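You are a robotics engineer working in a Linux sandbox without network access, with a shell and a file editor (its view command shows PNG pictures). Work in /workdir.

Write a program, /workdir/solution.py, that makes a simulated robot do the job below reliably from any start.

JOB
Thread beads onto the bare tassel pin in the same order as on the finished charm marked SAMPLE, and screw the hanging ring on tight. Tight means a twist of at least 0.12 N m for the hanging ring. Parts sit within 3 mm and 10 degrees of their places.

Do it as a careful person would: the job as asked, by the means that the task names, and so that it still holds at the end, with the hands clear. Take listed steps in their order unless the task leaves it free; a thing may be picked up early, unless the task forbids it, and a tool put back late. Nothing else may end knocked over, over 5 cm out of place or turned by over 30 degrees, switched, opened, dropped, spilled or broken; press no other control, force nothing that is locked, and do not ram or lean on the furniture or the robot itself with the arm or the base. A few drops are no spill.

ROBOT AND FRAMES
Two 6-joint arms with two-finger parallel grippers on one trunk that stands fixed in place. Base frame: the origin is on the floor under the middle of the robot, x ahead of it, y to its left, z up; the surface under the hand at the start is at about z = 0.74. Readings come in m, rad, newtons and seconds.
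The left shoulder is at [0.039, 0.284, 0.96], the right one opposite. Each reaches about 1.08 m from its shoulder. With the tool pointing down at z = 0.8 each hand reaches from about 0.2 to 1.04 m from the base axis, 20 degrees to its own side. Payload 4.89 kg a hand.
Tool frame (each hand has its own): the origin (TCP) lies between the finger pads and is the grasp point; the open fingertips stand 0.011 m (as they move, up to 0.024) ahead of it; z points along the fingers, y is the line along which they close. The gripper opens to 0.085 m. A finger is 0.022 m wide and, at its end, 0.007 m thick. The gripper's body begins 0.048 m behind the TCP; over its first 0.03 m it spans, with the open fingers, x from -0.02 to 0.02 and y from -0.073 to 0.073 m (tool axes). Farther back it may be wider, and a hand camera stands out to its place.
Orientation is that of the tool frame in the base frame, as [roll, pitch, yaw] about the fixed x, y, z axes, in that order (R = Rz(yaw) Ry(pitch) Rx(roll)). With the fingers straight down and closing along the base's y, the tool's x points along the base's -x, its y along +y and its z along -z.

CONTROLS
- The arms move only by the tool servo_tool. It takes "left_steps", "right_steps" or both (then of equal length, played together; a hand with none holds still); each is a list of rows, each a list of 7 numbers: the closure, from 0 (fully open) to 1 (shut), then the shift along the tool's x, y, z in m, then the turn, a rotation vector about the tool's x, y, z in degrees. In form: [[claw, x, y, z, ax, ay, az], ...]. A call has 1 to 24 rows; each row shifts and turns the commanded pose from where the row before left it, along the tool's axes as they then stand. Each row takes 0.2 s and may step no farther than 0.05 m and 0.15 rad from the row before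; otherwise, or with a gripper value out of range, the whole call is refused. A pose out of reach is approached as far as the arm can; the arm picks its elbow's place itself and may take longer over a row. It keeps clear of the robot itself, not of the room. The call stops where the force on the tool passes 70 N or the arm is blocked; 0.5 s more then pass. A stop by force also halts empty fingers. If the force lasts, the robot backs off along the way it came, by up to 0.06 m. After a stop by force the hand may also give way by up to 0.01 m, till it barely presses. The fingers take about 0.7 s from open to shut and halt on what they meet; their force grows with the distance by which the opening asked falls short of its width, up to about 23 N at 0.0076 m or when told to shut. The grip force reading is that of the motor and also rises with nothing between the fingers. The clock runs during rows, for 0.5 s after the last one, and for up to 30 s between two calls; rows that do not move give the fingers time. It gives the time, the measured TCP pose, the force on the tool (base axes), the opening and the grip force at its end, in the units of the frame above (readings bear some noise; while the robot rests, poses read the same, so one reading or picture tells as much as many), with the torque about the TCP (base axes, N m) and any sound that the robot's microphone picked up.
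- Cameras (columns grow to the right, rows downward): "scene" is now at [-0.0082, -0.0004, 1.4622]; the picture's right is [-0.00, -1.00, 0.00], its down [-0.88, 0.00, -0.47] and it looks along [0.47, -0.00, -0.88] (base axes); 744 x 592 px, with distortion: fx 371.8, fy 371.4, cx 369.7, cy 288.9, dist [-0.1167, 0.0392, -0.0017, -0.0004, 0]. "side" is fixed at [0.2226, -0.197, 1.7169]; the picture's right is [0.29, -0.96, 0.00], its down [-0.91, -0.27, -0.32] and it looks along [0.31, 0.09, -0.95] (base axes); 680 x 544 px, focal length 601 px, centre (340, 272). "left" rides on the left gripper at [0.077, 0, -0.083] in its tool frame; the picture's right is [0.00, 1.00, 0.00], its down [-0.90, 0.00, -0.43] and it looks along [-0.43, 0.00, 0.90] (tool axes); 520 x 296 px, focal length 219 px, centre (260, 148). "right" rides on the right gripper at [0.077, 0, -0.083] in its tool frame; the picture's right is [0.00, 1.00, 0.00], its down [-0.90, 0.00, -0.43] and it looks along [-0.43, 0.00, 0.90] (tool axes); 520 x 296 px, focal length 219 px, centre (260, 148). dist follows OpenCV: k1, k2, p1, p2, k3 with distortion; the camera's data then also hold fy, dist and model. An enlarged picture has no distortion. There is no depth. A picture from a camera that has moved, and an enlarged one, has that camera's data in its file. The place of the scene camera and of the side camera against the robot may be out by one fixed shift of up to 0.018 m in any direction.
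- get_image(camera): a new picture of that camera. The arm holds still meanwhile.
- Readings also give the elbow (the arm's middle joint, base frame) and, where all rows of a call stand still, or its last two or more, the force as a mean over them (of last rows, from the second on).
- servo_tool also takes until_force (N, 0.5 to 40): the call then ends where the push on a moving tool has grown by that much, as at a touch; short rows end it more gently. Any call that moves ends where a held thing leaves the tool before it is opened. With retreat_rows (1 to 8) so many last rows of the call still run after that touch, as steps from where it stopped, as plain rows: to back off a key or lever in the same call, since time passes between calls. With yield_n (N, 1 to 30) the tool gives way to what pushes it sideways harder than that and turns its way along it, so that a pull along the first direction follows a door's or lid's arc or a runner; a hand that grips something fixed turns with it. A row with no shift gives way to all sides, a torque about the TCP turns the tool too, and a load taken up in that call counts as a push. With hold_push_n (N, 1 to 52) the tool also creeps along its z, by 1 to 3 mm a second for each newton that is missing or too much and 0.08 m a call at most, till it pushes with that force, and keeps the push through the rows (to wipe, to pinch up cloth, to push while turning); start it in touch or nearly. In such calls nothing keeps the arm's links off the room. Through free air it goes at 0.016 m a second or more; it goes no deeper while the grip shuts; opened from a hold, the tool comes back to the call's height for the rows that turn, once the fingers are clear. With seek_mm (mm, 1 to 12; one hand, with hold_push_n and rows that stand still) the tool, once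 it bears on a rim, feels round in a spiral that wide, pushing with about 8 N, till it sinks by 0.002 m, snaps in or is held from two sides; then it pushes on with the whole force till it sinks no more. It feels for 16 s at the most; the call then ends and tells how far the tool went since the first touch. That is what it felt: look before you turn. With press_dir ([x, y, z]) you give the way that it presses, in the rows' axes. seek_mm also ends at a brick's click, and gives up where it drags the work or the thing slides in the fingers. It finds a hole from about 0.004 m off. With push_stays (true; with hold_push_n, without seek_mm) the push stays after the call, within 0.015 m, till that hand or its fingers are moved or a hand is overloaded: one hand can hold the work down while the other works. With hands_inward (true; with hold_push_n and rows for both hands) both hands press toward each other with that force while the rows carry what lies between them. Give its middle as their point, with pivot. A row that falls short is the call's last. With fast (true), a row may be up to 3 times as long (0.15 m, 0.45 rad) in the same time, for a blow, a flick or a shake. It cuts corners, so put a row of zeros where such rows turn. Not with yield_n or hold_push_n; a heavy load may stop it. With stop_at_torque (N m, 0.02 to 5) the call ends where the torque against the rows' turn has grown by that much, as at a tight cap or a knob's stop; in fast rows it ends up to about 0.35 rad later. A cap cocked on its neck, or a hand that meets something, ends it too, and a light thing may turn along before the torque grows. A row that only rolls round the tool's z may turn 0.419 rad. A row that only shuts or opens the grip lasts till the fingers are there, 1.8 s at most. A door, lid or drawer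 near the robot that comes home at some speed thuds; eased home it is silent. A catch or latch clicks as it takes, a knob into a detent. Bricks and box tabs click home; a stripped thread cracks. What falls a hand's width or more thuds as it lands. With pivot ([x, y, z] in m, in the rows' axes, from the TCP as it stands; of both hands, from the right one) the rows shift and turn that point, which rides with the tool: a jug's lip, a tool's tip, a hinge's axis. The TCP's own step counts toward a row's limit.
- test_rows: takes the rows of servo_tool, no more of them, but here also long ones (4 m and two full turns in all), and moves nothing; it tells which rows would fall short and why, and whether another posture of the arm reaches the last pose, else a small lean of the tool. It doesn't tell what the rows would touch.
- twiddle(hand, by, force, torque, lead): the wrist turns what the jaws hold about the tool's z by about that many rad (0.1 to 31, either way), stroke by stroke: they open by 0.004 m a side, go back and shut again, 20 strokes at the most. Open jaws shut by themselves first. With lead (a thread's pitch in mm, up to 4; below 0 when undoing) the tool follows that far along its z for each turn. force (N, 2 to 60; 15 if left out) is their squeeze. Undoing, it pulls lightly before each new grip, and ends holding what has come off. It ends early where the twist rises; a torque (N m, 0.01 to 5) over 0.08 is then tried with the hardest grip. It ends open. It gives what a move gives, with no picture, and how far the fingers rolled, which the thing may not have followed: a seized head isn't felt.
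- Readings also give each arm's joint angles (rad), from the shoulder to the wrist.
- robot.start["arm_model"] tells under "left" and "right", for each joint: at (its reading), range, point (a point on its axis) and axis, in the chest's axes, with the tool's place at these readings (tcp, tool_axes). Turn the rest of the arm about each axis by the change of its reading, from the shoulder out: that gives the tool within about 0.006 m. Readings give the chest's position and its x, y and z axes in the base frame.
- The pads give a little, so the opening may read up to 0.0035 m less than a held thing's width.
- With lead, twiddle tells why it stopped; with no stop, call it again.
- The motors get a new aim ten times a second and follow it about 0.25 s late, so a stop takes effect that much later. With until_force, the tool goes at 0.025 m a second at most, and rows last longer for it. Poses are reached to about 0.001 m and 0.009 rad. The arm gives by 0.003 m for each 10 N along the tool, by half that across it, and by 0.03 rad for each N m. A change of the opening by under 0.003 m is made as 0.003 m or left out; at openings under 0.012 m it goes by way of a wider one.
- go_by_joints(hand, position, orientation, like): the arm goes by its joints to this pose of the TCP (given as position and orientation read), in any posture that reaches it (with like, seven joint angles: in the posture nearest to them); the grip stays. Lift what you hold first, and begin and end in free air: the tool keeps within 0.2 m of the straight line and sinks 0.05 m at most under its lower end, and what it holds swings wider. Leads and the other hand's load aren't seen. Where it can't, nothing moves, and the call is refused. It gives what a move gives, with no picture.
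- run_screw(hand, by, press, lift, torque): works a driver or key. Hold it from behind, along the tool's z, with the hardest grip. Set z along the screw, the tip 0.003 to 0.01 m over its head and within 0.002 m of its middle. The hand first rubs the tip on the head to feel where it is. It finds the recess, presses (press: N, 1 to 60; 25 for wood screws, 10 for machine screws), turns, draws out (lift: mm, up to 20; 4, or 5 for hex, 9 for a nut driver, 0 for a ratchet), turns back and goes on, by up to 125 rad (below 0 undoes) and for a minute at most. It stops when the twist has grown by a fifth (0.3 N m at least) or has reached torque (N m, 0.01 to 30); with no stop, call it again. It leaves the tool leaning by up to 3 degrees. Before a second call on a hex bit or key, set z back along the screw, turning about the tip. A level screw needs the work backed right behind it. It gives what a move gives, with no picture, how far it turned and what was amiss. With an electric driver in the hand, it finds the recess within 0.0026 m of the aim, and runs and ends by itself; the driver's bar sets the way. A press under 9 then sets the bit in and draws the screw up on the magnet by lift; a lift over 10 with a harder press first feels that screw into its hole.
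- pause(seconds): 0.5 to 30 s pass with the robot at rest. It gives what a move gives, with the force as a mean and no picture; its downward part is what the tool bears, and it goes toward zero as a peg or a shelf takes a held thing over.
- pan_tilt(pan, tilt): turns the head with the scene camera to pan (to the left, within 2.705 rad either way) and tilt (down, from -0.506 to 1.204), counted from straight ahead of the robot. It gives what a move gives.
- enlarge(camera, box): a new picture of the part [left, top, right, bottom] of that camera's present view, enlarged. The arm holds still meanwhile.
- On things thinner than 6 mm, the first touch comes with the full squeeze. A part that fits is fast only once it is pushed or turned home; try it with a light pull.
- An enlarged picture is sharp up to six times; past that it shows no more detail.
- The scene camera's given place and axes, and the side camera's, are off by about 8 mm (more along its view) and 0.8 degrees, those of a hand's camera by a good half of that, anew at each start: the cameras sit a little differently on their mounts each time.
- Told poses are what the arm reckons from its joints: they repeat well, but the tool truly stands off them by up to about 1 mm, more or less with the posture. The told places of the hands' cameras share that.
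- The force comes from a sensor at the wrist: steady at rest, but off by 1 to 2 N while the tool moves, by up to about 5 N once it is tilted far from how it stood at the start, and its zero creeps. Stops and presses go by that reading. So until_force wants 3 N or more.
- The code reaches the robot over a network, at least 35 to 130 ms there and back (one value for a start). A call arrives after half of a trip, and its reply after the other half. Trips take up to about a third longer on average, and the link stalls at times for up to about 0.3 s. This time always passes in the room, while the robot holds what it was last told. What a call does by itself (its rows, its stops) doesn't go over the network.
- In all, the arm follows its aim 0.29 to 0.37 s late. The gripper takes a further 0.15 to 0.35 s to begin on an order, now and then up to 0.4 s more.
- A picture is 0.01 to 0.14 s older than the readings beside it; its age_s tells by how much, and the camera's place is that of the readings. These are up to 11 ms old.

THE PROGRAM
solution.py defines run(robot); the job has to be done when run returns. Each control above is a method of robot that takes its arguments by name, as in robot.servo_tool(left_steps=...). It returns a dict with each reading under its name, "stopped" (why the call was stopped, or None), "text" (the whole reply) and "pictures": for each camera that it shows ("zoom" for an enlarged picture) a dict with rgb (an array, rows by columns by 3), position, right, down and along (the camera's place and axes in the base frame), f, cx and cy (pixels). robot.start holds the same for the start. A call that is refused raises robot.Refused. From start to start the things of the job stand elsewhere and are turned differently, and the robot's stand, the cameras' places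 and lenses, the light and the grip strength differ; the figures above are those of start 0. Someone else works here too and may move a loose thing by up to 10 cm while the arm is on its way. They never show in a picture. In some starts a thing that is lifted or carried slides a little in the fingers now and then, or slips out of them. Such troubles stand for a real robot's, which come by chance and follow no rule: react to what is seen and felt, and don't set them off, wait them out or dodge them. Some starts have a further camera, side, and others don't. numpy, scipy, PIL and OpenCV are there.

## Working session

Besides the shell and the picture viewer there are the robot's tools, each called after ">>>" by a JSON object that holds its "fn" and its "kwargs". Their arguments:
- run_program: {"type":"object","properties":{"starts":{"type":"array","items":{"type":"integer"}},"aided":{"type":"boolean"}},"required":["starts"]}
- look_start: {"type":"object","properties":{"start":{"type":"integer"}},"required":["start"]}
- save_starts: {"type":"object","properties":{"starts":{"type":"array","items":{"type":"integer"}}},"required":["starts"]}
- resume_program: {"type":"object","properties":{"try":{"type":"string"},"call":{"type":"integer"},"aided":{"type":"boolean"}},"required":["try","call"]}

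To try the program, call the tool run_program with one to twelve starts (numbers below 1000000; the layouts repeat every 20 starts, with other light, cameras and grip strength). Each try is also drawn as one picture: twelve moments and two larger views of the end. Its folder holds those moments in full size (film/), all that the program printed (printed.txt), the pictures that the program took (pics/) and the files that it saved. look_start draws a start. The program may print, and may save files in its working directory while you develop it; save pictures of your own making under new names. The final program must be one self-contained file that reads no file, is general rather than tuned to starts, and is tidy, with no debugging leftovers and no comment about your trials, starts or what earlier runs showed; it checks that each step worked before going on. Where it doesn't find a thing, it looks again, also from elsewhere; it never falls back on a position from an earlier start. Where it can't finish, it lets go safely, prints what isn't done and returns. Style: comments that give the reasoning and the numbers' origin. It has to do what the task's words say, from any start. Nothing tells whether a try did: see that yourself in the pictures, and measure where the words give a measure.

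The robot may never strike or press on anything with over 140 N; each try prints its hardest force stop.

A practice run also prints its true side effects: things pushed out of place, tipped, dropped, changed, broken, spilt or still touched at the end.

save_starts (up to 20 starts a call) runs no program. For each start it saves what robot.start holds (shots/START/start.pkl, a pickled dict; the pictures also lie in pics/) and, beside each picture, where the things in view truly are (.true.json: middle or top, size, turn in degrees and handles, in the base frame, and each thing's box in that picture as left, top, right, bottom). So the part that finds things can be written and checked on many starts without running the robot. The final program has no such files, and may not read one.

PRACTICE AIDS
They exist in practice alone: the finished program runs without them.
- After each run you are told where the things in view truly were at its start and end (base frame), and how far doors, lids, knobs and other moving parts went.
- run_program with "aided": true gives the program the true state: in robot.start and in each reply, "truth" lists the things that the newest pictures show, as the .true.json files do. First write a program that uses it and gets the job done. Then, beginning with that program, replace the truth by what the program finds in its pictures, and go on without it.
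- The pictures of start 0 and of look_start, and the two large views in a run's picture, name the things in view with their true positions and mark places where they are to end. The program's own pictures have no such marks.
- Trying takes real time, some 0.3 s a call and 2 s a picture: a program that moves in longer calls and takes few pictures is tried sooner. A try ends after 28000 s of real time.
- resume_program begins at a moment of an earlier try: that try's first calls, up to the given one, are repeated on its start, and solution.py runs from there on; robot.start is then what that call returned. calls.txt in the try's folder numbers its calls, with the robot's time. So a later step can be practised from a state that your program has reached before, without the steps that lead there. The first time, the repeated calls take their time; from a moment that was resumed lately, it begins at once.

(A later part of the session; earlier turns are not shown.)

```bash
cd /workdir; cat dev/parts/00_head* dev/parts/10_geometry* dev/parts/30_arm*
```

```text
"""Thread the beads onto the tassel pin in the sample's order and screw the hanging ring on."""
import copy
from collections import Counter
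from dataclasses import dataclass, replace
from functools import cached_property, partial
from itertools import islice

import cv2
import numpy as np
from scipy.spatial.transform import Rotation, Slerp

X, Y, Z = np.eye(3)
MM, DEG = 0.001, np.pi / 180

DESK = 0.74         # height of the desk, as stated
OPEN = 0.0852       # the gap that the fully open fingers read
MARGIN = 0.025      # room kept on free moves: model errors of 5 mm plus cut corners


class Trouble(Exception):
    """A step did not work."""


class Hopeless(Trouble):
    """Trying again would not help."""


# ---------------------------------------------------------------- geometry

def turn(vector):
    """Rotation matrices for rotation vectors."""
    return Rotation.from_rotvec(vector).as_matrix()


def angle(R):
    """How far rotation matrices turn."""
    return np.arccos(np.clip((np.trace(R, axis1=-2, axis2=-1) - 1) / 2, -1, 1))


def length(v):
    return np.linalg.norm(v, axis=-1)


def unit(v):
    return v / np.maximum(length(v), 1e-12)[..., None]


def dot(a, b):
    return (a * b).sum(-1)


def heading(yaw):
    """Level unit vectors."""
    return np.stack([np.cos(yaw), np.sin(yaw), np.zeros_like(yaw)], -1)


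def bearing(v):
    """The yaw of a vector."""
    return np.arctan2(v[..., 1], v[..., 0])


def swing(a, b):
    """The least rotation that takes the direction a to b."""
    return turn(unit(np.cross(a, b)) * np.arccos(np.clip(dot(a, b), -1, 1))[..., None])


def grid(*axes):
    """Every combination of the given values, one flat array for each axis."""
    return [values.ravel() for values in np.meshgrid(*axes, indexing="ij")]


def line(start, goal):
    """Poses along a straight move, close enough together to check for collisions."""
    (p, R), (q, S) = start, goal
    spin = Rotation.from_matrix(R.T @ S).as_rotvec()
    share = np.linspace(0, 1, 2 + int(max(length(q - p) / 0.008, length(spin) / 0.04)))[:, None]
    return p + share * (q - p), R @ turn(share * spin)


def join(*parts):
    """Chain paths, outlines or sets of balls, which all are pairs of arrays."""
    return np.concatenate([a for a, _ in parts]), np.concatenate([b for _, b in parts])


class Block:
    """An obstacle: a box with rounded edges. Without width it is a rod or a ball."""

    def __init__(self, origin, axes, low, high, radius=0.0):
        low, high = np.asarray(low, float), np.asarray(high, float)
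        self.centre, self.axes = origin + axes @ (low + high) / 2, axes
        self.half, self.radius = (high - low) / 2, radius

    @classmethod
    def rod(cls, a, b, radius):
        along = unit(b - a)
        return cls(a, swing(Z, along), (0, 0, 0), (0, 0, length(b - a)), radius)

    def distance(self, points):
        outside = np.maximum(np.abs((points - self.centre) @ self.axes) - self.half, 0)
        return np.sqrt(np.einsum("...i,...i", outside, outside)) - self.radius


def nearest(blocks, points):
    """The distance of each point from the nearest block."""
    least = np.full(points.shape[:-1], np.inf)
    for block in blocks:
        least = np.minimum(least, block.distance(points))
    return least


def in_sight(blocks, eyes, points):
    """Whether no block stands between an eye and a point; either may be many."""
    reach = np.arange(0.012, 0.42, 0.008)[:, None]  # nothing on the desk is higher than 0.27 m
    span = (eyes - points)[..., None, :]
    probes = points[..., None, :] + unit(span) * np.minimum(reach, length(span)[..., None])
    return nearest(blocks, probes).min(-1) > 0.004


# ---------------------------------------------------------------- the arms

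# The hand camera as stated: its eye, and its axes right, down and along, in the tool frame.
CAMERA = np.array([0.077, 0, -0.083]), turn(-25.5 * DEG * Y) @ turn(90 * DEG * Z)
# The fingers fill the lower part of its picture, so it is aimed by a ray 13.5 degrees higher.
GAZE = turn(-12 * DEG * Y) @ Z


def fingertip(gap):
    """How far the fingertips stand ahead of the TCP. The fingers swing on 57.5 mm links,
    which gives the stated 11 mm when open and 24 mm when shut."""
    return np.sqrt(0.0575 ** 2 - (gap / 2 - 0.0057) ** 2) - 0.033


def balls(rods):
    """Balls that fill rods, each given as (end, end, radius) in mm."""
    filled = []
    for a, b, radius in rods:
        count = 1 + int(np.ceil(length(np.subtract(b, a)) / max(1.2 * radius, 4)))
        filled.append((np.linspace(a, b, count) * MM, np.full(count, radius * MM)))
    return join(*filled)


def hand_shape(gap):
    """The gripper with its camera as balls in the tool frame. The sizes are the stated ones,
    filled out from pictures of one hand taken by the other."""
    inner, tip = gap / 2 / MM, fingertip(gap) / MM
    finger = [((-11, y, tip), (11, y, tip), 0) for y in (inner, inner + 7.5)]
    finger += [((x, inner + 4, tip - 4), (x, inner + 4, tip - 36), 4) for x in (-7, 7)]
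    finger += [((0, inner + 8, tip - 15), (0, inner + 8, tip - 35), 7),
               ((0, inner + 22, tip - 46), (0, 58, -68), 13)]
    finger += [((x, inner + 14, tip - 50), (x, 22, -55), 7) for x in (-13, 13)]
    body = [((x, -32, -58), (x, 32, -58), 10) for x in (-10, 10)]
    body += [((0, -24, -82), (0, 24, -82), 24), ((0, 0, -118), (0, 0, -160), 42),
             ((-43, 0, -102), (-43, 0, -102), 28),      # the box behind the palm
             ((82, 0, -100), (45, 0, -118), 22)]        # the camera and its bracket
    points, radii = balls(finger)
    body = [(a, b, radius + 4) for a, b, radius in body]    # the body is known less well
    return join((points, radii), (points * (1, -1, 1), radii), balls(body))


def leanings():
    """Orientations of a tool that points down or leans by up to 60 degrees, turned every way."""
    around = np.arange(0, 360, 30) * DEG
    tilt, yaw, spin = grid(np.arange(0, 61, 12) * DEG, around, around)
    R = turn(tilt[:, None] * heading(yaw)) @ turn((spin + tilt)[:, None] * Z) @ turn(np.pi * Y)
    return R[(tilt > 0) | (yaw == 0)]


class Arm:
    """One arm: its kinematics, its way through the room, and its moves.

    A posture is (swing, lift, elbow, pitch, bend, roll): the six joints, except that the
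    pitch of the wrist is counted from the level and the bend from the arm's plane."""

    # Link lengths and offsets, from arm_model.
    UPPER, FORE, SIDE, WRIST, TOOL = 0.425, 0.392, 0.134, 0.100, 0.242
    # Joint ranges, narrowed to keep off the stretched and the folded elbow and the flat wrist.
    LOW = np.array([-2.0, -1.2, 0.22, -1.2, -1.15, -3.0])
    HIGH = np.array([2.0, 1.9, 2.62, 1.65, 1.15, 3.0])

    def __init__(self, robot, name):
        self.robot, self.name = robot, name
        self.inward = 1 if name == "right" else -1
        self.shoulder = np.array([0.06, -0.42 * self.inward, 0.96])
        self.opening = OPEN     # what the fingers were last told
        self.held = None        # the thing between them, in the tool frame
        self.grip = None        # how that thing was taken
        self.mount = CAMERA     # the camera's eye and axes in the tool frame
        self.note(robot.start)

    def note(self, reply):
        self.p = np.array(reply[self.name + "_position"])
        self.R = Rotation.from_euler("xyz", reply[self.name + "_orientation"]).as_matrix()
        self.gap = reply[self.name + "_finger_gap"]
        self.force = np.array(reply[self.name + "_contact_force"])
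        self.torque = np.array(reply[self.name + "_torque"])

    @property
    def pose(self):
        return self.p, self.R

    def posture(self, p, R):
        """Inverse kinematics, elbow up as at the start. NaN where the pose is out of reach."""
        x, z = R[..., 0], R[..., 2]
        centre = p - self.TOOL * z - self.shoulder
        with np.errstate(invalid="ignore"):
            yaw = bearing(centre) - self.inward * np.arcsin(self.SIDE / length(centre[..., :2]))
            out, side = heading(yaw), heading(yaw + np.pi / 2)
            ahead = unit(np.cross(z, side))
            wrist = centre - self.WRIST * ahead
            far, high = dot(wrist, out), wrist[..., 2]
            elbow = np.arccos((far ** 2 + high ** 2 - self.UPPER ** 2 - self.FORE ** 2)
                              / (2 * self.UPPER * self.FORE))
            lift = np.arctan2(far, high) - np.arctan2(self.FORE * np.sin(elbow),
                                                      self.UPPER + self.FORE * np.cos(elbow))
            return np.stack([yaw, lift, elbow, np.arctan2(ahead[..., 2], dot(ahead, out)),
                             np.arcsin(dot(z, side)),
                             np.arctan2(dot(np.cross(x, ahead), z), -dot(x, ahead))], -1)

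    def skeleton(self, q):
        """Forward kinematics: the TCP's pose, and the links as rods (end, end, radius)."""
        out, side = heading(q[..., 0]), heading(q[..., 0] + np.pi / 2)
        lift, elbow, pitch, bend, roll = (q[..., i, None] for i in range(1, 6))
        joint = self.shoulder + self.UPPER * (np.sin(lift) * out + np.cos(lift) * Z)
        wrist = joint + self.FORE * (np.sin(lift + elbow) * out + np.cos(lift + elbow) * Z)
        ahead = np.cos(pitch) * out + np.sin(pitch) * Z
        z = np.cos(bend) * np.cross(side, ahead) + np.sin(bend) * side
        x = np.sin(roll) * np.cross(ahead, z) - np.cos(roll) * ahead
        offset = self.inward * self.SIDE * side
        centre = wrist + offset + self.WRIST * ahead
        # The radii are measured by touch, where a link can reach the desk or a wall, and else generous.
        links = [(self.shoulder + offset, joint + offset, 0.08), (joint + offset, joint, 0.08),
                 (joint, wrist, 0.07), (wrist, wrist + offset, 0.05),
                 (wrist + offset, centre, 0.045), (centre - 0.02 * z, centre + 0.07 * z, 0.045)]
        return centre + self.TOOL * z, np.stack([x, np.cross(z, x), z], -1), links

    def blocks(self, q=None):
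        """This arm as an obstacle to the other: in a posture, or else as it stands."""
        p, R, links = self.skeleton(self.posture(*self.pose) if q is None else q)
        return [Block.rod(*link) for link in links] + [
            Block(p, R, (-0.06, -0.075, -0.17), (0.095, 0.075, 0.025))]

    def room(self, blocks, p, R, gap=None, load=None, spare=0.04):
        """For each pose, the least distance of the arm, the hand and a load from the blocks. It is
        -1 where the arm folds too near to itself, or has less than spare rad left in a joint."""
        q = self.posture(p, R)
        able = ((q > self.LOW + spare) & (q < self.HIGH - spare)).all(-1)
        room = np.full(able.shape, -1.0)
        if not able.any():
            return room
        p, R, links = self.skeleton(q[able])
        points, radii = hand_shape(self.gap if gap is None else gap)
        if load:
            points, radii = join((points, radii), load.balls())
        hand = p[:, None] + points @ R.swapaxes(1, 2)
        share = np.linspace(0, 1, 13)[:, None]
        limbs = np.concatenate([a[:, None] + share * (b - a)[:, None] for a, b, _ in links], 1)
        thick = np.repeat([radius for _, _, radius in links], len(share))
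        least = (nearest(blocks, np.concatenate([hand, limbs], 1)) - np.r_[radii, thick]).min(1)
        # The controller stops the hand about 1 cm short of the arm's own long links.
        bulk, own = radii > 0.015, slice(0, 3 * len(share))
        fold = length(hand[:, bulk, None] - limbs[:, None, own]) - radii[bulk, None] - thick[own]
        room[able] = np.where(fold.min((1, 2)) > 0.007 + spare / 10, least, -1)
        return room

    def travel(self, p, R):
        """How far the joints have to turn from here to each pose; the small ones count less."""
        change = self.posture(p, R) - self.posture(*self.pose)
        return length(change * (1, 1, 1, 0.5, 0.5, 0.3))

    def raised(self, p, R, height):
        """The pose lifted to a height, and drawn toward the shoulder if reach demands it."""
        inward = unit((self.shoulder - p) * (1, 1, 0))
        for pull in np.arange(0, 0.3, 0.02):
            top = np.array([p[0], p[1], max(p[2], height)]) + pull * inward
            if self.posture(top, R)[2] > self.LOW[2] + 0.02:
                break
        return top, R

    def paths(self, goal):
        """Ways to a pose: up, across by the joints and down, first ever higher, then with the
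        three big joints bowed out to either side."""
        bows = np.stack(grid(*[(0, -0.4, 0.4)] * 3, *[[0]] * 3), -1)
        for bow in bows[np.argsort(length(bows), kind="stable")]:
            for height in (0, DESK + 0.35) if bow.any() else (0, *DESK + np.arange(0.1, 0.66, 0.05)):
                up, down = self.raised(*self.pose, height), self.raised(*goal, height)
                a, b = self.posture(*up), self.posture(*down)
                if not np.isnan(a + b).any():
                    share = np.linspace(0, 1, 2 + int((length(b - a) + 2 * length(bow)) / 0.015))[:, None]
                    across = self.skeleton(a + share * (b - a) + np.sin(np.pi * share) * bow)[:2]
                    yield join(line(self.pose, up), across, line(down, goal))

    def route(self, blocks, goal):
        """The first path to a pose that keeps MARGIN off everything, except close to ends that are
        themselves tighter. Failing that, the roomiest serves if it keeps 1 cm; else there is None."""
        room = partial(self.room, blocks, load=self.held, spare=0)
        ends = np.clip(room(*map(np.array, zip(self.pose, goal))), -0.02, MARGIN)
        best, least = None, np.inf
        for p, R in self.paths(goal) if ends[1] > 0 else ():
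            free, need = room(p, R), (ends - 2 * MM + 0.15 * length((p[:, None] - p[[0, -1]])[..., :2])).min(1)
            lack = (np.minimum(need, MARGIN) - free).max()
            if lack < 0:
                return p, R
            if lack < least and free.min() > min(need.min(), 0.01):
                best, least = (p, R), lack
        return best

    @staticmethod
    def waypoints(path, step, spin):
        """A path thinned to evenly spaced poses at most about step and spin apart."""
        p, R = path
        effort = np.maximum(length(np.diff(p, axis=0)) / step, angle(R[:-1].swapaxes(1, 2) @ R[1:]) / spin)
        total = np.r_[0, np.cumsum(effort + 1e-9)]
        marks = np.linspace(0, total[-1], 1 + int(np.ceil(total[-1])))[1:]
        places = np.stack([np.interp(marks, total, axis) for axis in p.T], 1)
        return list(zip(places, Slerp(total, Rotation.from_matrix(R))(marks).as_matrix()))

    def rows(self, poses):
        """The rows that lead from the present pose through these."""
        rows = []
        for (p, R), (q, S) in zip([self.pose] + poses, poses):
            spin = Rotation.from_matrix(R.T @ S).as_rotvec(degrees=True)
            rows.append(np.r_[1 - self.opening / OPEN, (q - p) @ R, spin].tolist())
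        return rows

    def able(self, path):
        """The robot's own word on whether the arm can follow a path."""
        p, R = path
        keep = np.linspace(0, len(p) - 1, 21).round().astype(int)[1:]
        reply = self.robot.test_rows(**{self.name + "_steps": self.rows(list(zip(p[keep], R[keep])))})
        return self.name + " hand would fall short" not in reply

    def play(self, rows, **options):
        """Run rows. Tells whether a touch or a twist that was asked for ended them."""
        reply = self.robot.servo_tool(**{self.name + "_steps": rows}, **options)
        self.note(reply)
        why = reply["stopped"] or ""
        if why and "asked" not in why:
            raise Trouble(f"the {self.name} arm was stopped: {why}")
        return bool(why)

    def follow(self, path, step=0.04, spin=0.13, **options):
        """Go along a path, step and spin a row. Tells whether a touch ended the move."""
        poses = self.waypoints(path, step, spin)
        for first in range(0, len(poses), 24):
            part = poses[first:first + 24]
            if self.play(self.rows(part), **options):
                return True
            if length(self.p - part[-1][0]) > 0.006:
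                raise Trouble(f"the {self.name} arm fell short")
        return False

    def straight(self, p, R=None, **options):
        return self.follow(line(self.pose, (p, self.R if R is None else R)), **options)

    def fingers(self, opening):
        """Open or shut, and wait until the fingers are there."""
        if abs(self.gap - opening) > 1.5 * MM:
            self.opening = opening
            self.play(self.rows([self.pose]))

    def view(self, point, zoom):
        """A new picture, enlarged round a point."""
        eye, axes = self.p + self.R @ self.mount[0], self.R @ self.mount[1]
        told = self.robot.start["pictures"][self.name]
        whole = np.array(told["rgb"].shape[1::-1])
        size = np.floor(whole / zoom)
        corner = np.clip(View(told, eye, axes).project(point) - size / 2, 0, whole - size).round()
        reply = self.robot.enlarge(camera=self.name, box=np.r_[corner, corner + size].astype(int).tolist())
        return View(reply["pictures"]["zoom"], eye, axes)

    def close_up(self, point):
        """A picture that spans about 7 cm from top to bottom at a point."""
        return self.view(point, np.clip(length(self.p + self.R @ self.mount[0] - point) / 0.05, 1, 6))

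    def sees(self, points):
        """Whether points in the tool frame are in the camera's field, clear of the hand and its load."""
        inner, tip = self.gap / 2, fingertip(self.gap)
        parts = [((-0.02, -0.075, -0.1), (0.02, 0.075, -0.02))]
        parts += [((-0.011, y, -0.02), (0.011, y + 0.015, tip)) for y in (inner, -inner - 0.015)]
        blocks = [Block(np.zeros(3), np.eye(3), *part) for part in parts] + (self.held.blocks() if self.held else [])
        view = View(self.robot.start["pictures"][self.name], *self.mount)
        return view.inside(view.project(points), 10) & in_sight(blocks, view.eye, points)

    def calibrate(self):
        """Find how the camera truly sits, from where it sees the open finger pads. The stated
        mount is off by several mm, more than a bead's hole allows. Tells whether that worked."""
        def views(zoom, *aims):
            return [self.view(self.p + self.R @ aim, zoom).within(self.p, self.R) for aim in aims]

        self.mount, t, R = CAMERA, np.zeros(3), np.eye(3)
        pads = [(0.011, side * OPEN / 2, 0) for side in (-1, 1)]
        for seen, step, spans in ((views(1, np.zeros(3)), 1.5, (12, 12, 21)), (views(2.5, *pads), 0.4, (2, 2, 4))):
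            t = search(seen, pad_outline, t, R, lattice(step * MM, *(CAMERA[1] * spans * MM).T))
            t, R, score = fit(seen, pad_outline, t, R, [0.01] * 6, (3, 2, 2, 1.5))
        if score > 0.65:    # a right fit matches 0.85 or better
            self.mount = R.T @ (CAMERA[0] - t), R.T @ CAMERA[1]
        return score > 0.65

    def vantages(self, blocks, target, distance, toward):
        """Poses that aim the camera at a point from a distance. The cost grows with the way there
        and with the angle to the direction toward. Gives (cost, arm, pose, eye) for each."""
        R = leanings() @ swing(GAZE, Z)
        eye = target - distance * R @ GAZE
        p = eye - R @ self.mount[0]
        good = self.room(blocks, p, R, load=self.held) > MARGIN
        cost = 3 * length(R @ GAZE + unit(toward)) + self.travel(p, R)
        return [(cost[i], self, (p[i], R[i]), eye[i]) for i in np.flatnonzero(good)]
```

```bash
cd /workdir; cat dev/parts/50_scene* dev/parts/40_desk*
```

```text
# ---------------------------------------------------------------- looking round

class Scene:
    """What is known of the workplace, and the looks and free moves that find it out."""

    PARK = np.array([0, -0.45, 1.35, 0.2, 0, 0])    # a posture high up and drawn back, facing the desk

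    def __init__(self, robot):
        self.arms = [Arm(robot, name) for name in ("left", "right")]
        self.ground = [DESK_TOP]    # what things lie on, which the fingertips may come close to
        self.walls = list(TRUNK)
        self.stands, self.tabs = [], []
        self.charms = []            # what stands on them: the sample, then the pin with its beads
        self.things = []            # loose beads and the ring
        self.lost = None            # where one of them last went missing; at first, the pin
        self.pin = self.sample = self.board = None      # poses
        self.cells = self.unseen = None                 # places on the free desk; which are to search

    @property
    def fixtures(self):
        return self.walls + self.stands + self.charms

    def obstacles(self, but=None):
        """Everything that stands on the ground."""
        return self.fixtures + [block for thing in self.things if thing is not but for block in thing.blocks()]

    def floor(self, place):
        """The height of the ground at a place."""
        on_board = self.board and (np.abs((place - self.board[0]) @ self.board[1])[:2] < BOARD[1, :2]).all()
        return DESK + (BOARD[1, 2] if on_board else 0)

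    def other(self, arm):
        return self.arms[arm is self.arms[0]]

    def move(self, arm, pose):
        """Take an arm to a pose through free air. Tells whether there was a way."""
        path = arm.route(self.ground + self.obstacles() + self.other(arm).blocks(), pose)
        if path is None or not arm.able(path):
            return False
        arm.follow(path)
        return True

    def parked(self, arm):
        return length(arm.p - arm.skeleton(self.PARK)[0]) < 0.01

    def park(self, arm, change=0):
        if np.any(change) or not self.parked(arm):
            if not self.move(arm, arm.skeleton(self.PARK + change)[:2]):
                raise Trouble(f"the {arm.name} arm has no clear way back")

    def go(self, arm, pose):
        """The same as move, after the other arm has made room."""
        self.park(self.other(arm))
        return self.move(arm, pose)

    def look(self, target, distance, toward):
        """Bring a hand's camera to see a point, and give that arm; None if neither can."""
        blocks = self.ground + self.obstacles()
        options = [option for arm in self.arms
                   for option in arm.vantages(blocks + self.other(arm).blocks(self.PARK), target, distance, toward)]
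        options.sort(key=lambda option: option[0] + 0.5 * self.parked(option[1]))
        clear = (option for option in options if in_sight(self.stands + self.charms, option[3], target))
        return next((arm for _, arm, pose, _ in islice(clear, 12) if self.go(arm, pose)), None)

    def explore(self):
        """Calibrate the cameras and find the stands from high up, where nothing is in the way.
        What fails is tried again with the arms swung and the hands tipped."""
        views, stands = [], []
        for swung, tipped in ((0, 0), (0, 0.4), (0.4, 0.3), (-0.4, 0.3), (0, -0.3)):
            for arm in self.arms:
                self.park(arm, np.array([swung, 0, 0, tipped, 0, 0]))
            for arm in self.arms:
                if arm.mount is not CAMERA or arm.calibrate():
                    halves = CAMERA[0] + GAZE + np.outer((-0.58, 0.58), Y)
                    views += [arm.view(arm.p + arm.R @ half, 2) for half in halves]
            if len(stands) < 2:
                self.add_stands(views, stands)
            if len(stands) == 2 and all(arm.mount is not CAMERA for arm in self.arms):
                self.set_stands(*(pose for _, pose in sorted(stands, key=lambda stand: stand[0])))
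                return views
        raise Trouble("the stands were not found, or a camera could not be calibrated")

    def add_stands(self, views, stands):
        """Follow up red tassels by close-ups, till there are two stands: (card's lightness, pose)."""
        x, y = grid(np.arange(0.25, 1.15, 0.004), np.arange(-0.8, 0.8, 0.004))
        for t, R in hunt(views, STAND_PROBES, np.c_[x, y, np.full_like(x, DESK)], np.zeros(1), 8):
            for arm in self.arms:
                if len(stands) == 2 or any(length(t - pose[0]) < 0.08 for _, pose in stands):
                    break
                view = arm.view(t + 0.06 * Z, 6)
                place, S, score = settle(view, stand_outline, t, R, 0.02, 90)
                if score > 0.42:    # stands match 0.4 to 0.7, other things under 0.35
                    S = S if dot(S[:, 0], place) > 0 else S @ turn(np.pi * Z)
                    card = place + (LABEL.mean(0) * (1, 1, 0.7) + lattice(2 * MM, 0.008 * X, 0.035 * Y)) @ S.T
                    light = np.percentile(tint(pick(view.rgb, view.project(card)))[:, 2], 80)
                    stands.append((light - ground_light(view), (place, S)))

    def set_stands(self, pin, sample):
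        """Note the stands, and with them the room. The sample's is the one with the white card."""
        self.pin, self.sample, self.lost = pin, sample, pin[0]
        self.walls = TRUNK + [Block(*pin, low, high, 5 * MM) for low, high in ROOM]
        self.stands = stand_blocks(*pin) + stand_blocks(*sample) + [Block(*sample, *LABEL)]
        self.charms = [Block.rod(sample[0] + FOOT * Z, sample[0] + 0.255 * Z, 0.014),
                       Block.rod(pin[0] + FOOT * Z, pin[0] + TIP * Z, 2 * MM)]
        self.tabs = [Block(*pose, *box, 1 * MM) for pose in (pin, sample) for box in (TABS, SCREWS)]
        # A bead may roll up to a wall, so the fingertips may come as close to its foot as to the desk.
        self.ground = [DESK_TOP] + self.tabs + [Block(*pin, low - Z, high) for low, high in ROOM[:2]]
        x, y = grid(*(np.arange(low + 0.012, high - 0.012, 0.01) for low, high in FREE.T))
        cells = pin[0] + np.c_[x, y, np.full_like(x, 0.01)] @ pin[1].T
        self.cells = cells[self.open_ground(cells)]
        self.unseen = np.ones(len(self.cells), bool)

    def open_ground(self, places):
        """Whether a loose thing could lie at these places."""
        flat = ((places - self.pin[0]) @ self.pin[1])[..., :2]
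        inside = ((flat > FREE[0] + 0.005) & (flat < FREE[1] - 0.005)).all(-1)
        return inside & (nearest(self.stands + self.tabs, places - 0.008 * Z) > 0.004)

    def fronts(self, stand):
        """Look at what is on a stand, from the front and then from either side: the arm each time."""
        for side in (0, -0.7, 0.7, -1.5, 1.5):
            arm = self.look(stand[0] + stand[1] @ (-0.03, 0, 0.18), 0.3, stand[1] @ (-1, side, 0.7))
            if arm:
                yield arm

    def refit(self, arm, stand):
        """A stand's pose as an arm sees it from close by, or None."""
        t, R, score = settle(arm.view(stand[0] + 0.06 * Z, 2.5), stand_outline, *stand, 0.01)
        return (t, R) if score > 0.35 else None

    def find_board(self, views):
        """Find the bead board, since what lies on it stands higher and its edge is in the way."""
        while True:
            t, R = hunt(views, BOARD_PROBES, self.cells[::2] - 0.01 * Z, np.arange(0, 90, 6) * DEG, 1)[0]
            arm = self.look(t, 0.42, Z)
            if arm:
                t, R, score = settle(arm.view(t, 1.8), board_outline, t, R, 0.02)
                if score > 0.55:
                    self.board = t, R
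                    self.ground.append(Block(t, R, *BOARD + [(-MM, -MM, 0), (MM, MM, 0)]))
                    self.forget()
                    self.scan(arm, t, 1.8)
                    return
            if not self.unseen.any():
                return
            views = views + self.search(Z)

    def scan(self, arm, target, zoom):
        """Bring the list of loose things up to date from a picture, with a close-up of each change."""
        view = arm.view(target, zoom)

        def shows(places):
            """Seen from more than 45 degrees aside, a bead no longer makes a compact spot."""
            return (view.inside(view.project(places), 12) & (unit(view.eye - places)[..., 2] > 0.7)
                    & in_sight(self.fixtures, view.eye, places) & arm.sees((places - arm.p) @ arm.R))

        def spot(thing):
            return view.at_height(view.project(thing.middle), DESK + 0.01)

        places = [place for place in spots(view) if self.open_ground(place) and shows(place)]
        for thing in list(self.things):
            if shows(thing.middle) and all(length(place - spot(thing)) > 0.012 for place in places):
                self.examine(arm, thing.middle)
        for place in places:
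            if all(length(place - spot(thing)) > 0.016 for thing in self.things):
                self.examine(arm, place)
        self.unseen &= ~shows(self.cells)
        return view

    def examine(self, arm, place):
        """Note what a close-up shows at a place, and give it. A thing found well off that place
        is believed only if it is found again."""
        for _ in range(2):
            self.remove(place)
            view = arm.close_up(place)
            thing = identify(view, place, self.floor(place))
            if thing is None or length(view.project(thing.middle) - view.project(place)) < 30:  # 7 mm
                break
            place = thing.middle
        if thing:
            self.remove(thing.middle)
            self.things.append(thing)
        return thing

    def remove(self, place):
        self.things = [thing for thing in self.things if length((thing.middle - place)[:2]) > 0.012]

    def doubt(self, place):
        """Something went missing near a place, so the search starts over from there."""
        self.lost, self.unseen[:] = place * (1, 1, 0) + DESK * Z, True

    def forget(self):
        """Look at everything afresh."""
        self.things = []
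        self.doubt(self.lost)

    def revisit(self, place):
        """Look again, from above, at a place and what is round it."""
        self.doubt(place)
        arm = self.look(place, 0.3, Z)
        if arm:
            self.scan(arm, place, 2)
            self.examine(arm, place)

    def search(self, toward):
        """Scan the part of the desk with the most unseen ground, the more so near a loss."""
        cells = self.cells[self.unseen]
        some = cells[::1 + len(cells) // 300]
        gain = (length(some[:, None] - cells) < 0.14).sum(1) / (1 + (length(some - self.lost) / 0.15) ** 2)
        target = some[gain.argmax()]
        self.unseen &= length(self.cells - target) > 0.03
        arm = self.look(target, 0.42, toward)
        return [self.scan(arm, target, 2)] if arm else []

    def find(self, kind):
        """The things of a kind. If none is known, the desk is searched from above, and then
        all over again from other sides."""
        for x, y in ((0, 0), (-0.5, 0), (0, -0.5), (0, 0.5)):
            while self.unseen.any() and not any(thing.kind is kind for thing in self.things):
                self.search(self.pin[1] @ (x, y, 1))
            found = [thing for thing in self.things if thing.kind is kind]
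            if found:
                return found
            self.forget()
        raise Hopeless(f"no {kind.name} was found on the desk")


# ---------------------------------------------------------------- the workplace

# A stand's boxes in mm, from its middle on the desk with x toward the back wall: base, top
# plate and the tassel's red head. These are fitted to close pictures.
STAND = np.array([[(-31.5, -44.5, 0), (31.5, 44.5, 12)], [(-19, -40, 88), (19, 40, 105)],
                  [(-11, -11, 105), (11, 11, 111.5)]]) * MM
TABS = np.array([(-12, -67, 0), (12, 67, 1.5)]) * MM    # the brass strip that screws it down
SCREWS = np.array([(-4, -61, 0), (4, 61, 4)]) * MM      # the heads of its screws
POSTS = np.array([(-10, -36, 0), (10, 36, 88)]) * MM    # two posts with the tassel between
LABEL = np.array([(-56, -42, 0), (-31, 42, 28)]) * MM   # the card SAMPLE
BOARD = np.array([(-95, -95, 0), (95, 95, 6)]) * MM     # the grey bead board
FOOT, TIP = 0.1115, 0.237                               # where the bare pin begins and ends

# The room round the pin's stand, in m and in its frame, measured in the scene pictures:
# back wall, right wall, window sill, window frame, the stationery, and the poster.
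ROOM = np.array([[(0.26, -2, 0.045), (1, 2, 2)], [(-2, -1, 0.045), (1, -0.52, 2)],
                 [(0.205, 0.05, 0.14), (1, 2, 0.2)], [(0.225, 0.07, 0.2), (1, 2, 2)],
                 [(-0.24, 0.335, 0), (1, 2, 0.05)], [(0.1, 0.48, 0), (1, 2, 0.32)]])
FREE = np.array([(-0.24, -0.52), (0.26, 0.335)])        # the desk's free top, where things lie

DESK_TOP = Block(DESK * Z, np.eye(3), (-3, -3, -1), (3, 3, 0))
# The robot's own platform and the pole of its head.
TRUNK = [Block(np.zeros(3), np.eye(3), (-0.14, -0.57, 0), (0.17, 0.57, 0.80), 0.01),
         Block.rod(np.array([-0.04, 0, 0.8]), np.array([-0.04, 0, 1.5]), 0.09)]


def stand_blocks(t, R):
    return [Block(t, R, low, high, 1 * MM) for low, high in (*STAND, POSTS)]
```

```bash
cd /workdir; cat dev/parts/60_grips* dev/parts/25_parts*
```

```text
# ---------------------------------------------------------------- choosing a grip

APPROACH = 0.045    # the fingers stop this far before a thing for a last look
TOUCH = 4           # N that count as a touch; the moving sensor is off by up to 2 N


@dataclass(eq=False)
class Grip:
    """A way to take a thing."""
    thing: Thing
    arm: Arm
    p: np.ndarray
    R: np.ndarray
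    way: np.ndarray     # the direction from which the hand comes
    widths: tuple       # the least and the most that the thing may measure between the pads
    opening: float      # of the fingers before that
    hold: float         # how far inside the pads' edges they meet it
    cost: float
    detour: bool = False    # it is no good for the pin, but will do to move the thing

    def before(self, distance=APPROACH):
        return self.p + distance * self.way, self.R

    def like(self, other):
        return (self.arm is other.arm and length(self.before()[0] - other.before()[0]) < 0.018
                and angle(self.R.T @ other.R) < 22 * DEG)


def pinches(thing):
    """Where fingers that close level can take a thing: a point, the least and the most width there,
    the best yaw of the line of closing, and by how many degrees that may be off."""
    kind, (_, flat, axis) = thing.kind, thing.R.T
    width, height, along, across = kind.width, kind.height, bearing(axis), bearing(axis) + np.pi / 2
    if thing.fallen:    # where the loop joins the cap, or by the cap's foot
        return [(thing.t + 8.5 * MM * axis, (width, kind.SPAN), across, 5),
                (thing.t - 3 * MM * axis, (width, width), across, 5)]
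    if kind is RING:    # by the cap, with the loop's flat along the pads
        return [(thing.t, (width, width), bearing(flat), 15)]
    if abs(axis[2]) > 0.9:
        return [(thing.t, (width, width), across, 90 if abs(axis[2]) > 0.99 else 15)]
    sizes = width, height, np.hypot(height, kind.face)  # a round bead can be taken askew, too
    return [(thing.t, (width, width), across, 5),
            (thing.t, (min(sizes), max(sizes)), along, 75) if kind.round else (thing.t, (height, height), along, 5)]


def placings(point, width, opening, yaw, pitch, ground):
    """Tool poses for closing on a point, and how far that lies inside the pads' edges.

    The tool may lean about the line of closing. It goes as deep as the ground lets it, which
    for a leaning tool and a flat bead leaves just the pads' lower corner."""
    y = heading(yaw)
    z = turn(pitch[:, None] * y) @ -Z
    R = np.stack([np.cross(y, z), y, z], -1)
    aside, depth = grid(np.array([0, -3, 3, -6, 6, -8, 8]) * MM, np.array([8, 6, 4.9, 4.2, 3.4, 3, 2.5, 2]) * MM)
    p = point - np.c_[aside, 0 * aside, fingertip(width) - depth] @ R.swapaxes(1, 2)
    out = np.array([width, opening, opening + 15 * MM]) / 2
    tips = np.stack(grid(np.linspace(-0.011, 0.011, 9), np.r_[out, -out], [fingertip(width)]), -1) @ R.swapaxes(1, 2)
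    clear = np.stack([nearest(ground, p[:, [i]] + tips).min(1) for i in range(len(depth))], 1) > 0.9 * MM
    hold = clear * (np.minimum(depth, 0.011 - np.abs(aside)) - 0.01 * np.abs(aside))
    best, some = hold.argmax(1), clear.any(1)
    return p[np.arange(len(p)), best][some], R[some], hold.max(1)[some]


def grips(scene, arm, thing, step, spread):
    """The grips that an arm can make on a thing, every step degrees, with the fingers opened by
    spread more than its width. The hand comes along its fingers, or from straight above if that
    leaves more room.

    Each term of their cost is about 1 where it starts to matter: little room, a lean, a slight
    hold, a camera that would see the thing at a flat angle and so misjudge where it is over the pin
    (or on the desk, if it is the fallen ring), and a long way."""
    obstacles, up = scene.obstacles(but=thing), Z if thing.fallen else thing.R[:, 2]
    for point, (least, width), best, slack in pinches(thing):
        off, pitch = grid(np.arange(0, 360, step), np.arange(-60, 61, step * 2 / 3) * DEG)
        keep = np.abs((off + 90) % 180 - 90) <= slack
        p, R, hold = placings(point, width, width + spread, best + off[keep] * DEG, pitch[keep], scene.ground)
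        along, above = (np.min([arm.room(obstacles, p + distance * way, R, width + spread)
                                for distance in np.linspace(0, APPROACH, 4)], 0) for way in (-R[..., 2], Z))
        upward = (along < 0.012) & (above > along)
        room, way = np.where(upward, above, along), np.where(upward[:, None], Z, -R[..., 2])
        able = (room > 2 * MM) & (arm.room(scene.ground, p, R, width) > 0.5 * MM)
        lean = np.arccos(np.clip(-R[:, 2, 2], -1, 1))
        sight = np.arccos(np.abs(unit(p + R @ CAMERA[0] - thing.t) @ up))
        cost = (np.maximum(0.012 - room, 0) / 0.004 + lean / (20 * DEG) + np.maximum(0.004 - hold, 0) / 0.002
                + np.maximum(sight - 55 * DEG, 0) / (10 * DEG) + 0.4 * arm.travel(p, R) + 0.4 * scene.parked(arm))
        for i in np.flatnonzero(able):
            yield Grip(thing, arm, p[i], R[i], way[i], (least, width), width + spread, hold[i], cost[i])


def pushes(scene, arm, thing):
    """The ways in which an arm's shut fingers can slide a thing by 5 cm over free ground, as
    (cost, arm, pose, shift). The room that the thing gains counts against their cost."""
    obstacles, floor, R = scene.obstacles(but=thing), scene.floor(thing.t), leanings()
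    edges = [block for block in scene.ground if block.centre[2] > floor]
    points, radii = thing.balls()
    tips = np.stack(grid((-0.011, 0.011), (-0.0075, 0.0075), [fingertip(0)]), -1) @ R.swapaxes(1, 2)
    for way in heading(np.arange(0, 360, 15) * DEG):
        shift = 0.05 * way
        free = (nearest(obstacles + edges, points + np.linspace(0, shift, 6)[:, None]) - radii).min(1)
        if free.min() < min(free[0], 0) - 2 * MM or not scene.open_ground(thing.middle + shift):
            continue
        # The tips start 4 mm behind the thing, and low, or they may ride up on it. Where need be, they
        # go to one side or high enough to clear the board.
        behind = ((thing.middle - points) @ way + radii).max() + 4 * MM + ((tips - tips.mean(1)[:, None]) @ way).max(1)
        for aside, high in np.array([(0, 2.5), (-6, 2.5), (6, 2.5), (0, 7), (-6, 7), (6, 7)]) * MM:
            p = thing.middle - tips.mean(1) - behind[:, None] * way + aside * np.cross(Z, way)
            p[:, 2] = floor + high - tips[..., 2].min(1)
            room = np.min([arm.room(obstacles, p + step, R, 0) for step in (APPROACH * Z, 0, shift / 2, shift)], 0)
            able = (room > 2 * MM) & (np.min([arm.room(scene.ground, p + step, R, 0) for step in (0, shift)], 0) > 0)
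            cost = (np.maximum(0.012 - room, 0) / 0.004 + 4 * length(R[..., 2] + Z) + (abs(aside) + high) / 0.003
                    - min(free[-1], 0.05) / 0.01)
            yield from ((cost[i], arm, (p[i], R[i]), shift) for i in np.flatnonzero(able))
            if able.any():
                break


def in_hand(thing, p, R):
    """A thing in the frame of a tool pose. A bead may go on either way up, so the end that
    faces the camera is called its top."""
    t, S = (thing.t - p) @ R, R.T @ thing.R
    if thing.kind is not RING and dot(S[:, 2], CAMERA[0] - t) < 0:
        S = S @ turn(np.pi * X)
    return Thing(thing.kind, t, S)


def all_round(R):
    """An orientation turned about the vertical, clockwise in steps of 15 degrees."""
    return turn(np.outer(np.arange(0, 360, 15) * DEG, -Z)) @ R


def uprights(held, tilt=0):
    """The tool orientations that hold a thing upright, or tilted so that the hand leans less."""
    up = turn(tilt * unit(np.cross(Z, held.R[:, 2]))) @ held.R[:, 2]
    return all_round(turn(np.pi * Y) @ swing(up, -Z))


def overhang(held, R, gap):
    """How far the fingertips reach below a held thing, in a tool orientation."""
    corners = np.array([(x, 0, fingertip(gap)) for x in (-0.011, 0.011)])
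    return ((held.t + held.kind.cloud @ held.R.T) @ R[2]).min() - (corners @ R[2]).min()


# ---------------------------------------------------------------- beads and ring

@dataclass(frozen=True)
class Kind:
    """A kind of bead: a barrel about z with two flat faces, its middle at the origin."""
    name: str
    width: float
    height: float
    face: float     # width of the flat faces
    colour: tuple   # its tint, with the lightness counted from that of the ground

    @property
    def round(self):
        return self is not RING and self.height > 0.7 * self.width

    @cached_property
    def cloud(self):
        """Points on the surface; its profile is a circular arc."""
        bulge, half = (self.width - self.face) / 2 + 1e-6, self.height / 2
        arc = (half ** 2 + bulge ** 2) / (2 * bulge)
        return np.vstack([circle(self.width / 2 - arc + np.sqrt(arc ** 2 - z ** 2), z, 40)[0]
                          for z in np.linspace(-half, half, 9)])

    def unlike(self, tints):
        """How far tints lie from this kind's, in units of the spread between lamps and cameras.
        The strength of a colour and its lightness vary more than its hue."""
        hue = np.array([*self.colour[:2], 0])
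        axes = np.array([unit(hue), np.cross(Z, unit(hue)), Z])
        return length((tints - self.colour) @ axes.T / (0.15 + 0.25 * length(hue), 0.14 + 0.04 * length(hue), 0.2))

    def rims(self, side):
        """The rim of the top (+1) or bottom (-1) face, and that of the hole in it."""
        return join(circle(self.face / 2, side * self.height / 2, 20), circle(MOUTH / 2, side * self.height / 2, 14))

    def outline(self, eye):
        """The silhouette, and the rims of a face that looks toward the eye."""
        shown = abs(eye[2]) - self.height / 2 > 0.2 * length(eye)
        return join(silhouette(self.cloud, eye, 48), *[self.rims(np.sign(eye[2]))] * bool(shown))


class Ring(Kind):
    """The hanging ring: a cap, which is its barrel, under a loop in the x-z plane."""
    LOOP, WIRE, RISE = 8.6 * MM, 1.9 * MM, 17.7 * MM    # the loop's radii; its middle over the cap's
    SPAN = 2 * (LOOP + WIRE)

    @cached_property
    def wire(self):
        """Points along the middle of the wire, and its tangents."""
        points, tangents = (part[:, [0, 2, 1]] for part in circle(self.LOOP, 0, 32))
        return points + self.RISE * Z, tangents

    @cached_property
    def loop(self):
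        """Points on the loop's outer side."""
        rims = [circle(self.LOOP + self.WIRE * np.cos(a), self.WIRE * np.sin(a), 48)[0] for a in np.linspace(-1.6, 1.6, 9)]
        return np.vstack(rims)[:, [0, 2, 1]] + self.RISE * Z

    def outline(self, eye):
        """The cap's silhouette and nearer rim and the loop's outer and inner edge, less what is hidden."""
        middle, tangents = self.wire
        edge = self.WIRE * unit(np.cross(tangents, eye - middle))
        inward = dot(edge, self.RISE * Z - middle) / (self.WIRE * self.LOOP)
        inner = np.abs(inward) > 0.25   # seen edge-on, the loop shows no opening
        points, tangents = join(silhouette(self.cloud, eye, 32), silhouette(self.loop, eye, 48),
                                circle(self.width / 2, np.sign(eye[2]) * self.height / 2, 20),
                                ((middle + edge * np.sign(inward)[:, None])[inner], tangents[inner]))
        balls, radii = join((middle, np.full(len(middle), self.WIRE)), ([np.zeros(3)], [self.width / 2]))
        sight, toward = unit(eye - points)[:, None], balls - points[:, None]
        hidden = ((dot(toward, sight) > radii) & (length(np.cross(toward, sight)) < 0.85 * radii)).any(1)
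        return points[~hidden], tangents[~hidden]


MOUTH = 6.6 * MM    # a bead's hole is 4 mm wide and opens out to this
# Sizes in mm and tints, as measured in close pictures.
KINDS = [Kind(name, width * MM, height * MM, face * MM, colour) for name, width, height, face, colour in [
    ("gold spacer", 19, 9, 16.7, (0.37, -0.93, -0.18)),
    ("red barrel", 21, 18, 16.2, (1.12, -0.33, -0.26)),
    ("long amber", 27, 30, 18.2, (0.64, -1.15, -0.1)),
    ("black disc", 23, 9, 20.3, (0.09, -0.1, -0.33)),
    ("rose quartz", 24, 20, 13.6, (0.37, -0.09, 0.07)),
    ("white disc", 23, 9, 20.3, (0.04, -0.1, 0.15)),
    ("green jade", 19, 14, 14.1, (-0.55, -0.38, -0.14)),
    ("blue barrel", 21, 18, 16.2, (-0.19, 0.52, -0.21)),
    ("purple amethyst", 24, 20, 13.6, (0.41, 0.53, -0.15))]]
RING = Ring("hanging ring", 15 * MM, 12 * MM, 15 * MM, (0.4, -0.98, -0.23))


@dataclass(eq=False)
class Thing:
    """A bead or the ring, with its pose."""
    kind: Kind
    t: np.ndarray
    R: np.ndarray

    def balls(self):
        kind = self.kind
        if kind is RING:
            points, radii = np.outer((0, kind.RISE), Z), np.array([kind.width, kind.SPAN]) / 2
        else:
            points, radii = np.outer((-1, 1), Z) * max(kind.height - kind.face, 0) / 2, np.full(2, kind.width / 2)
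        return self.t + points @ self.R.T, radii

    @property
    def middle(self):
        return self.balls()[0].mean(0)

    @property
    def fallen(self):
        """Whether this is the ring, and lies on its side."""
        return self.kind is RING and self.R[2, 2] < 0.9

    def blocks(self):
        return [Block.rod(point, point, radius) for point, radius in zip(*self.balls())]
```

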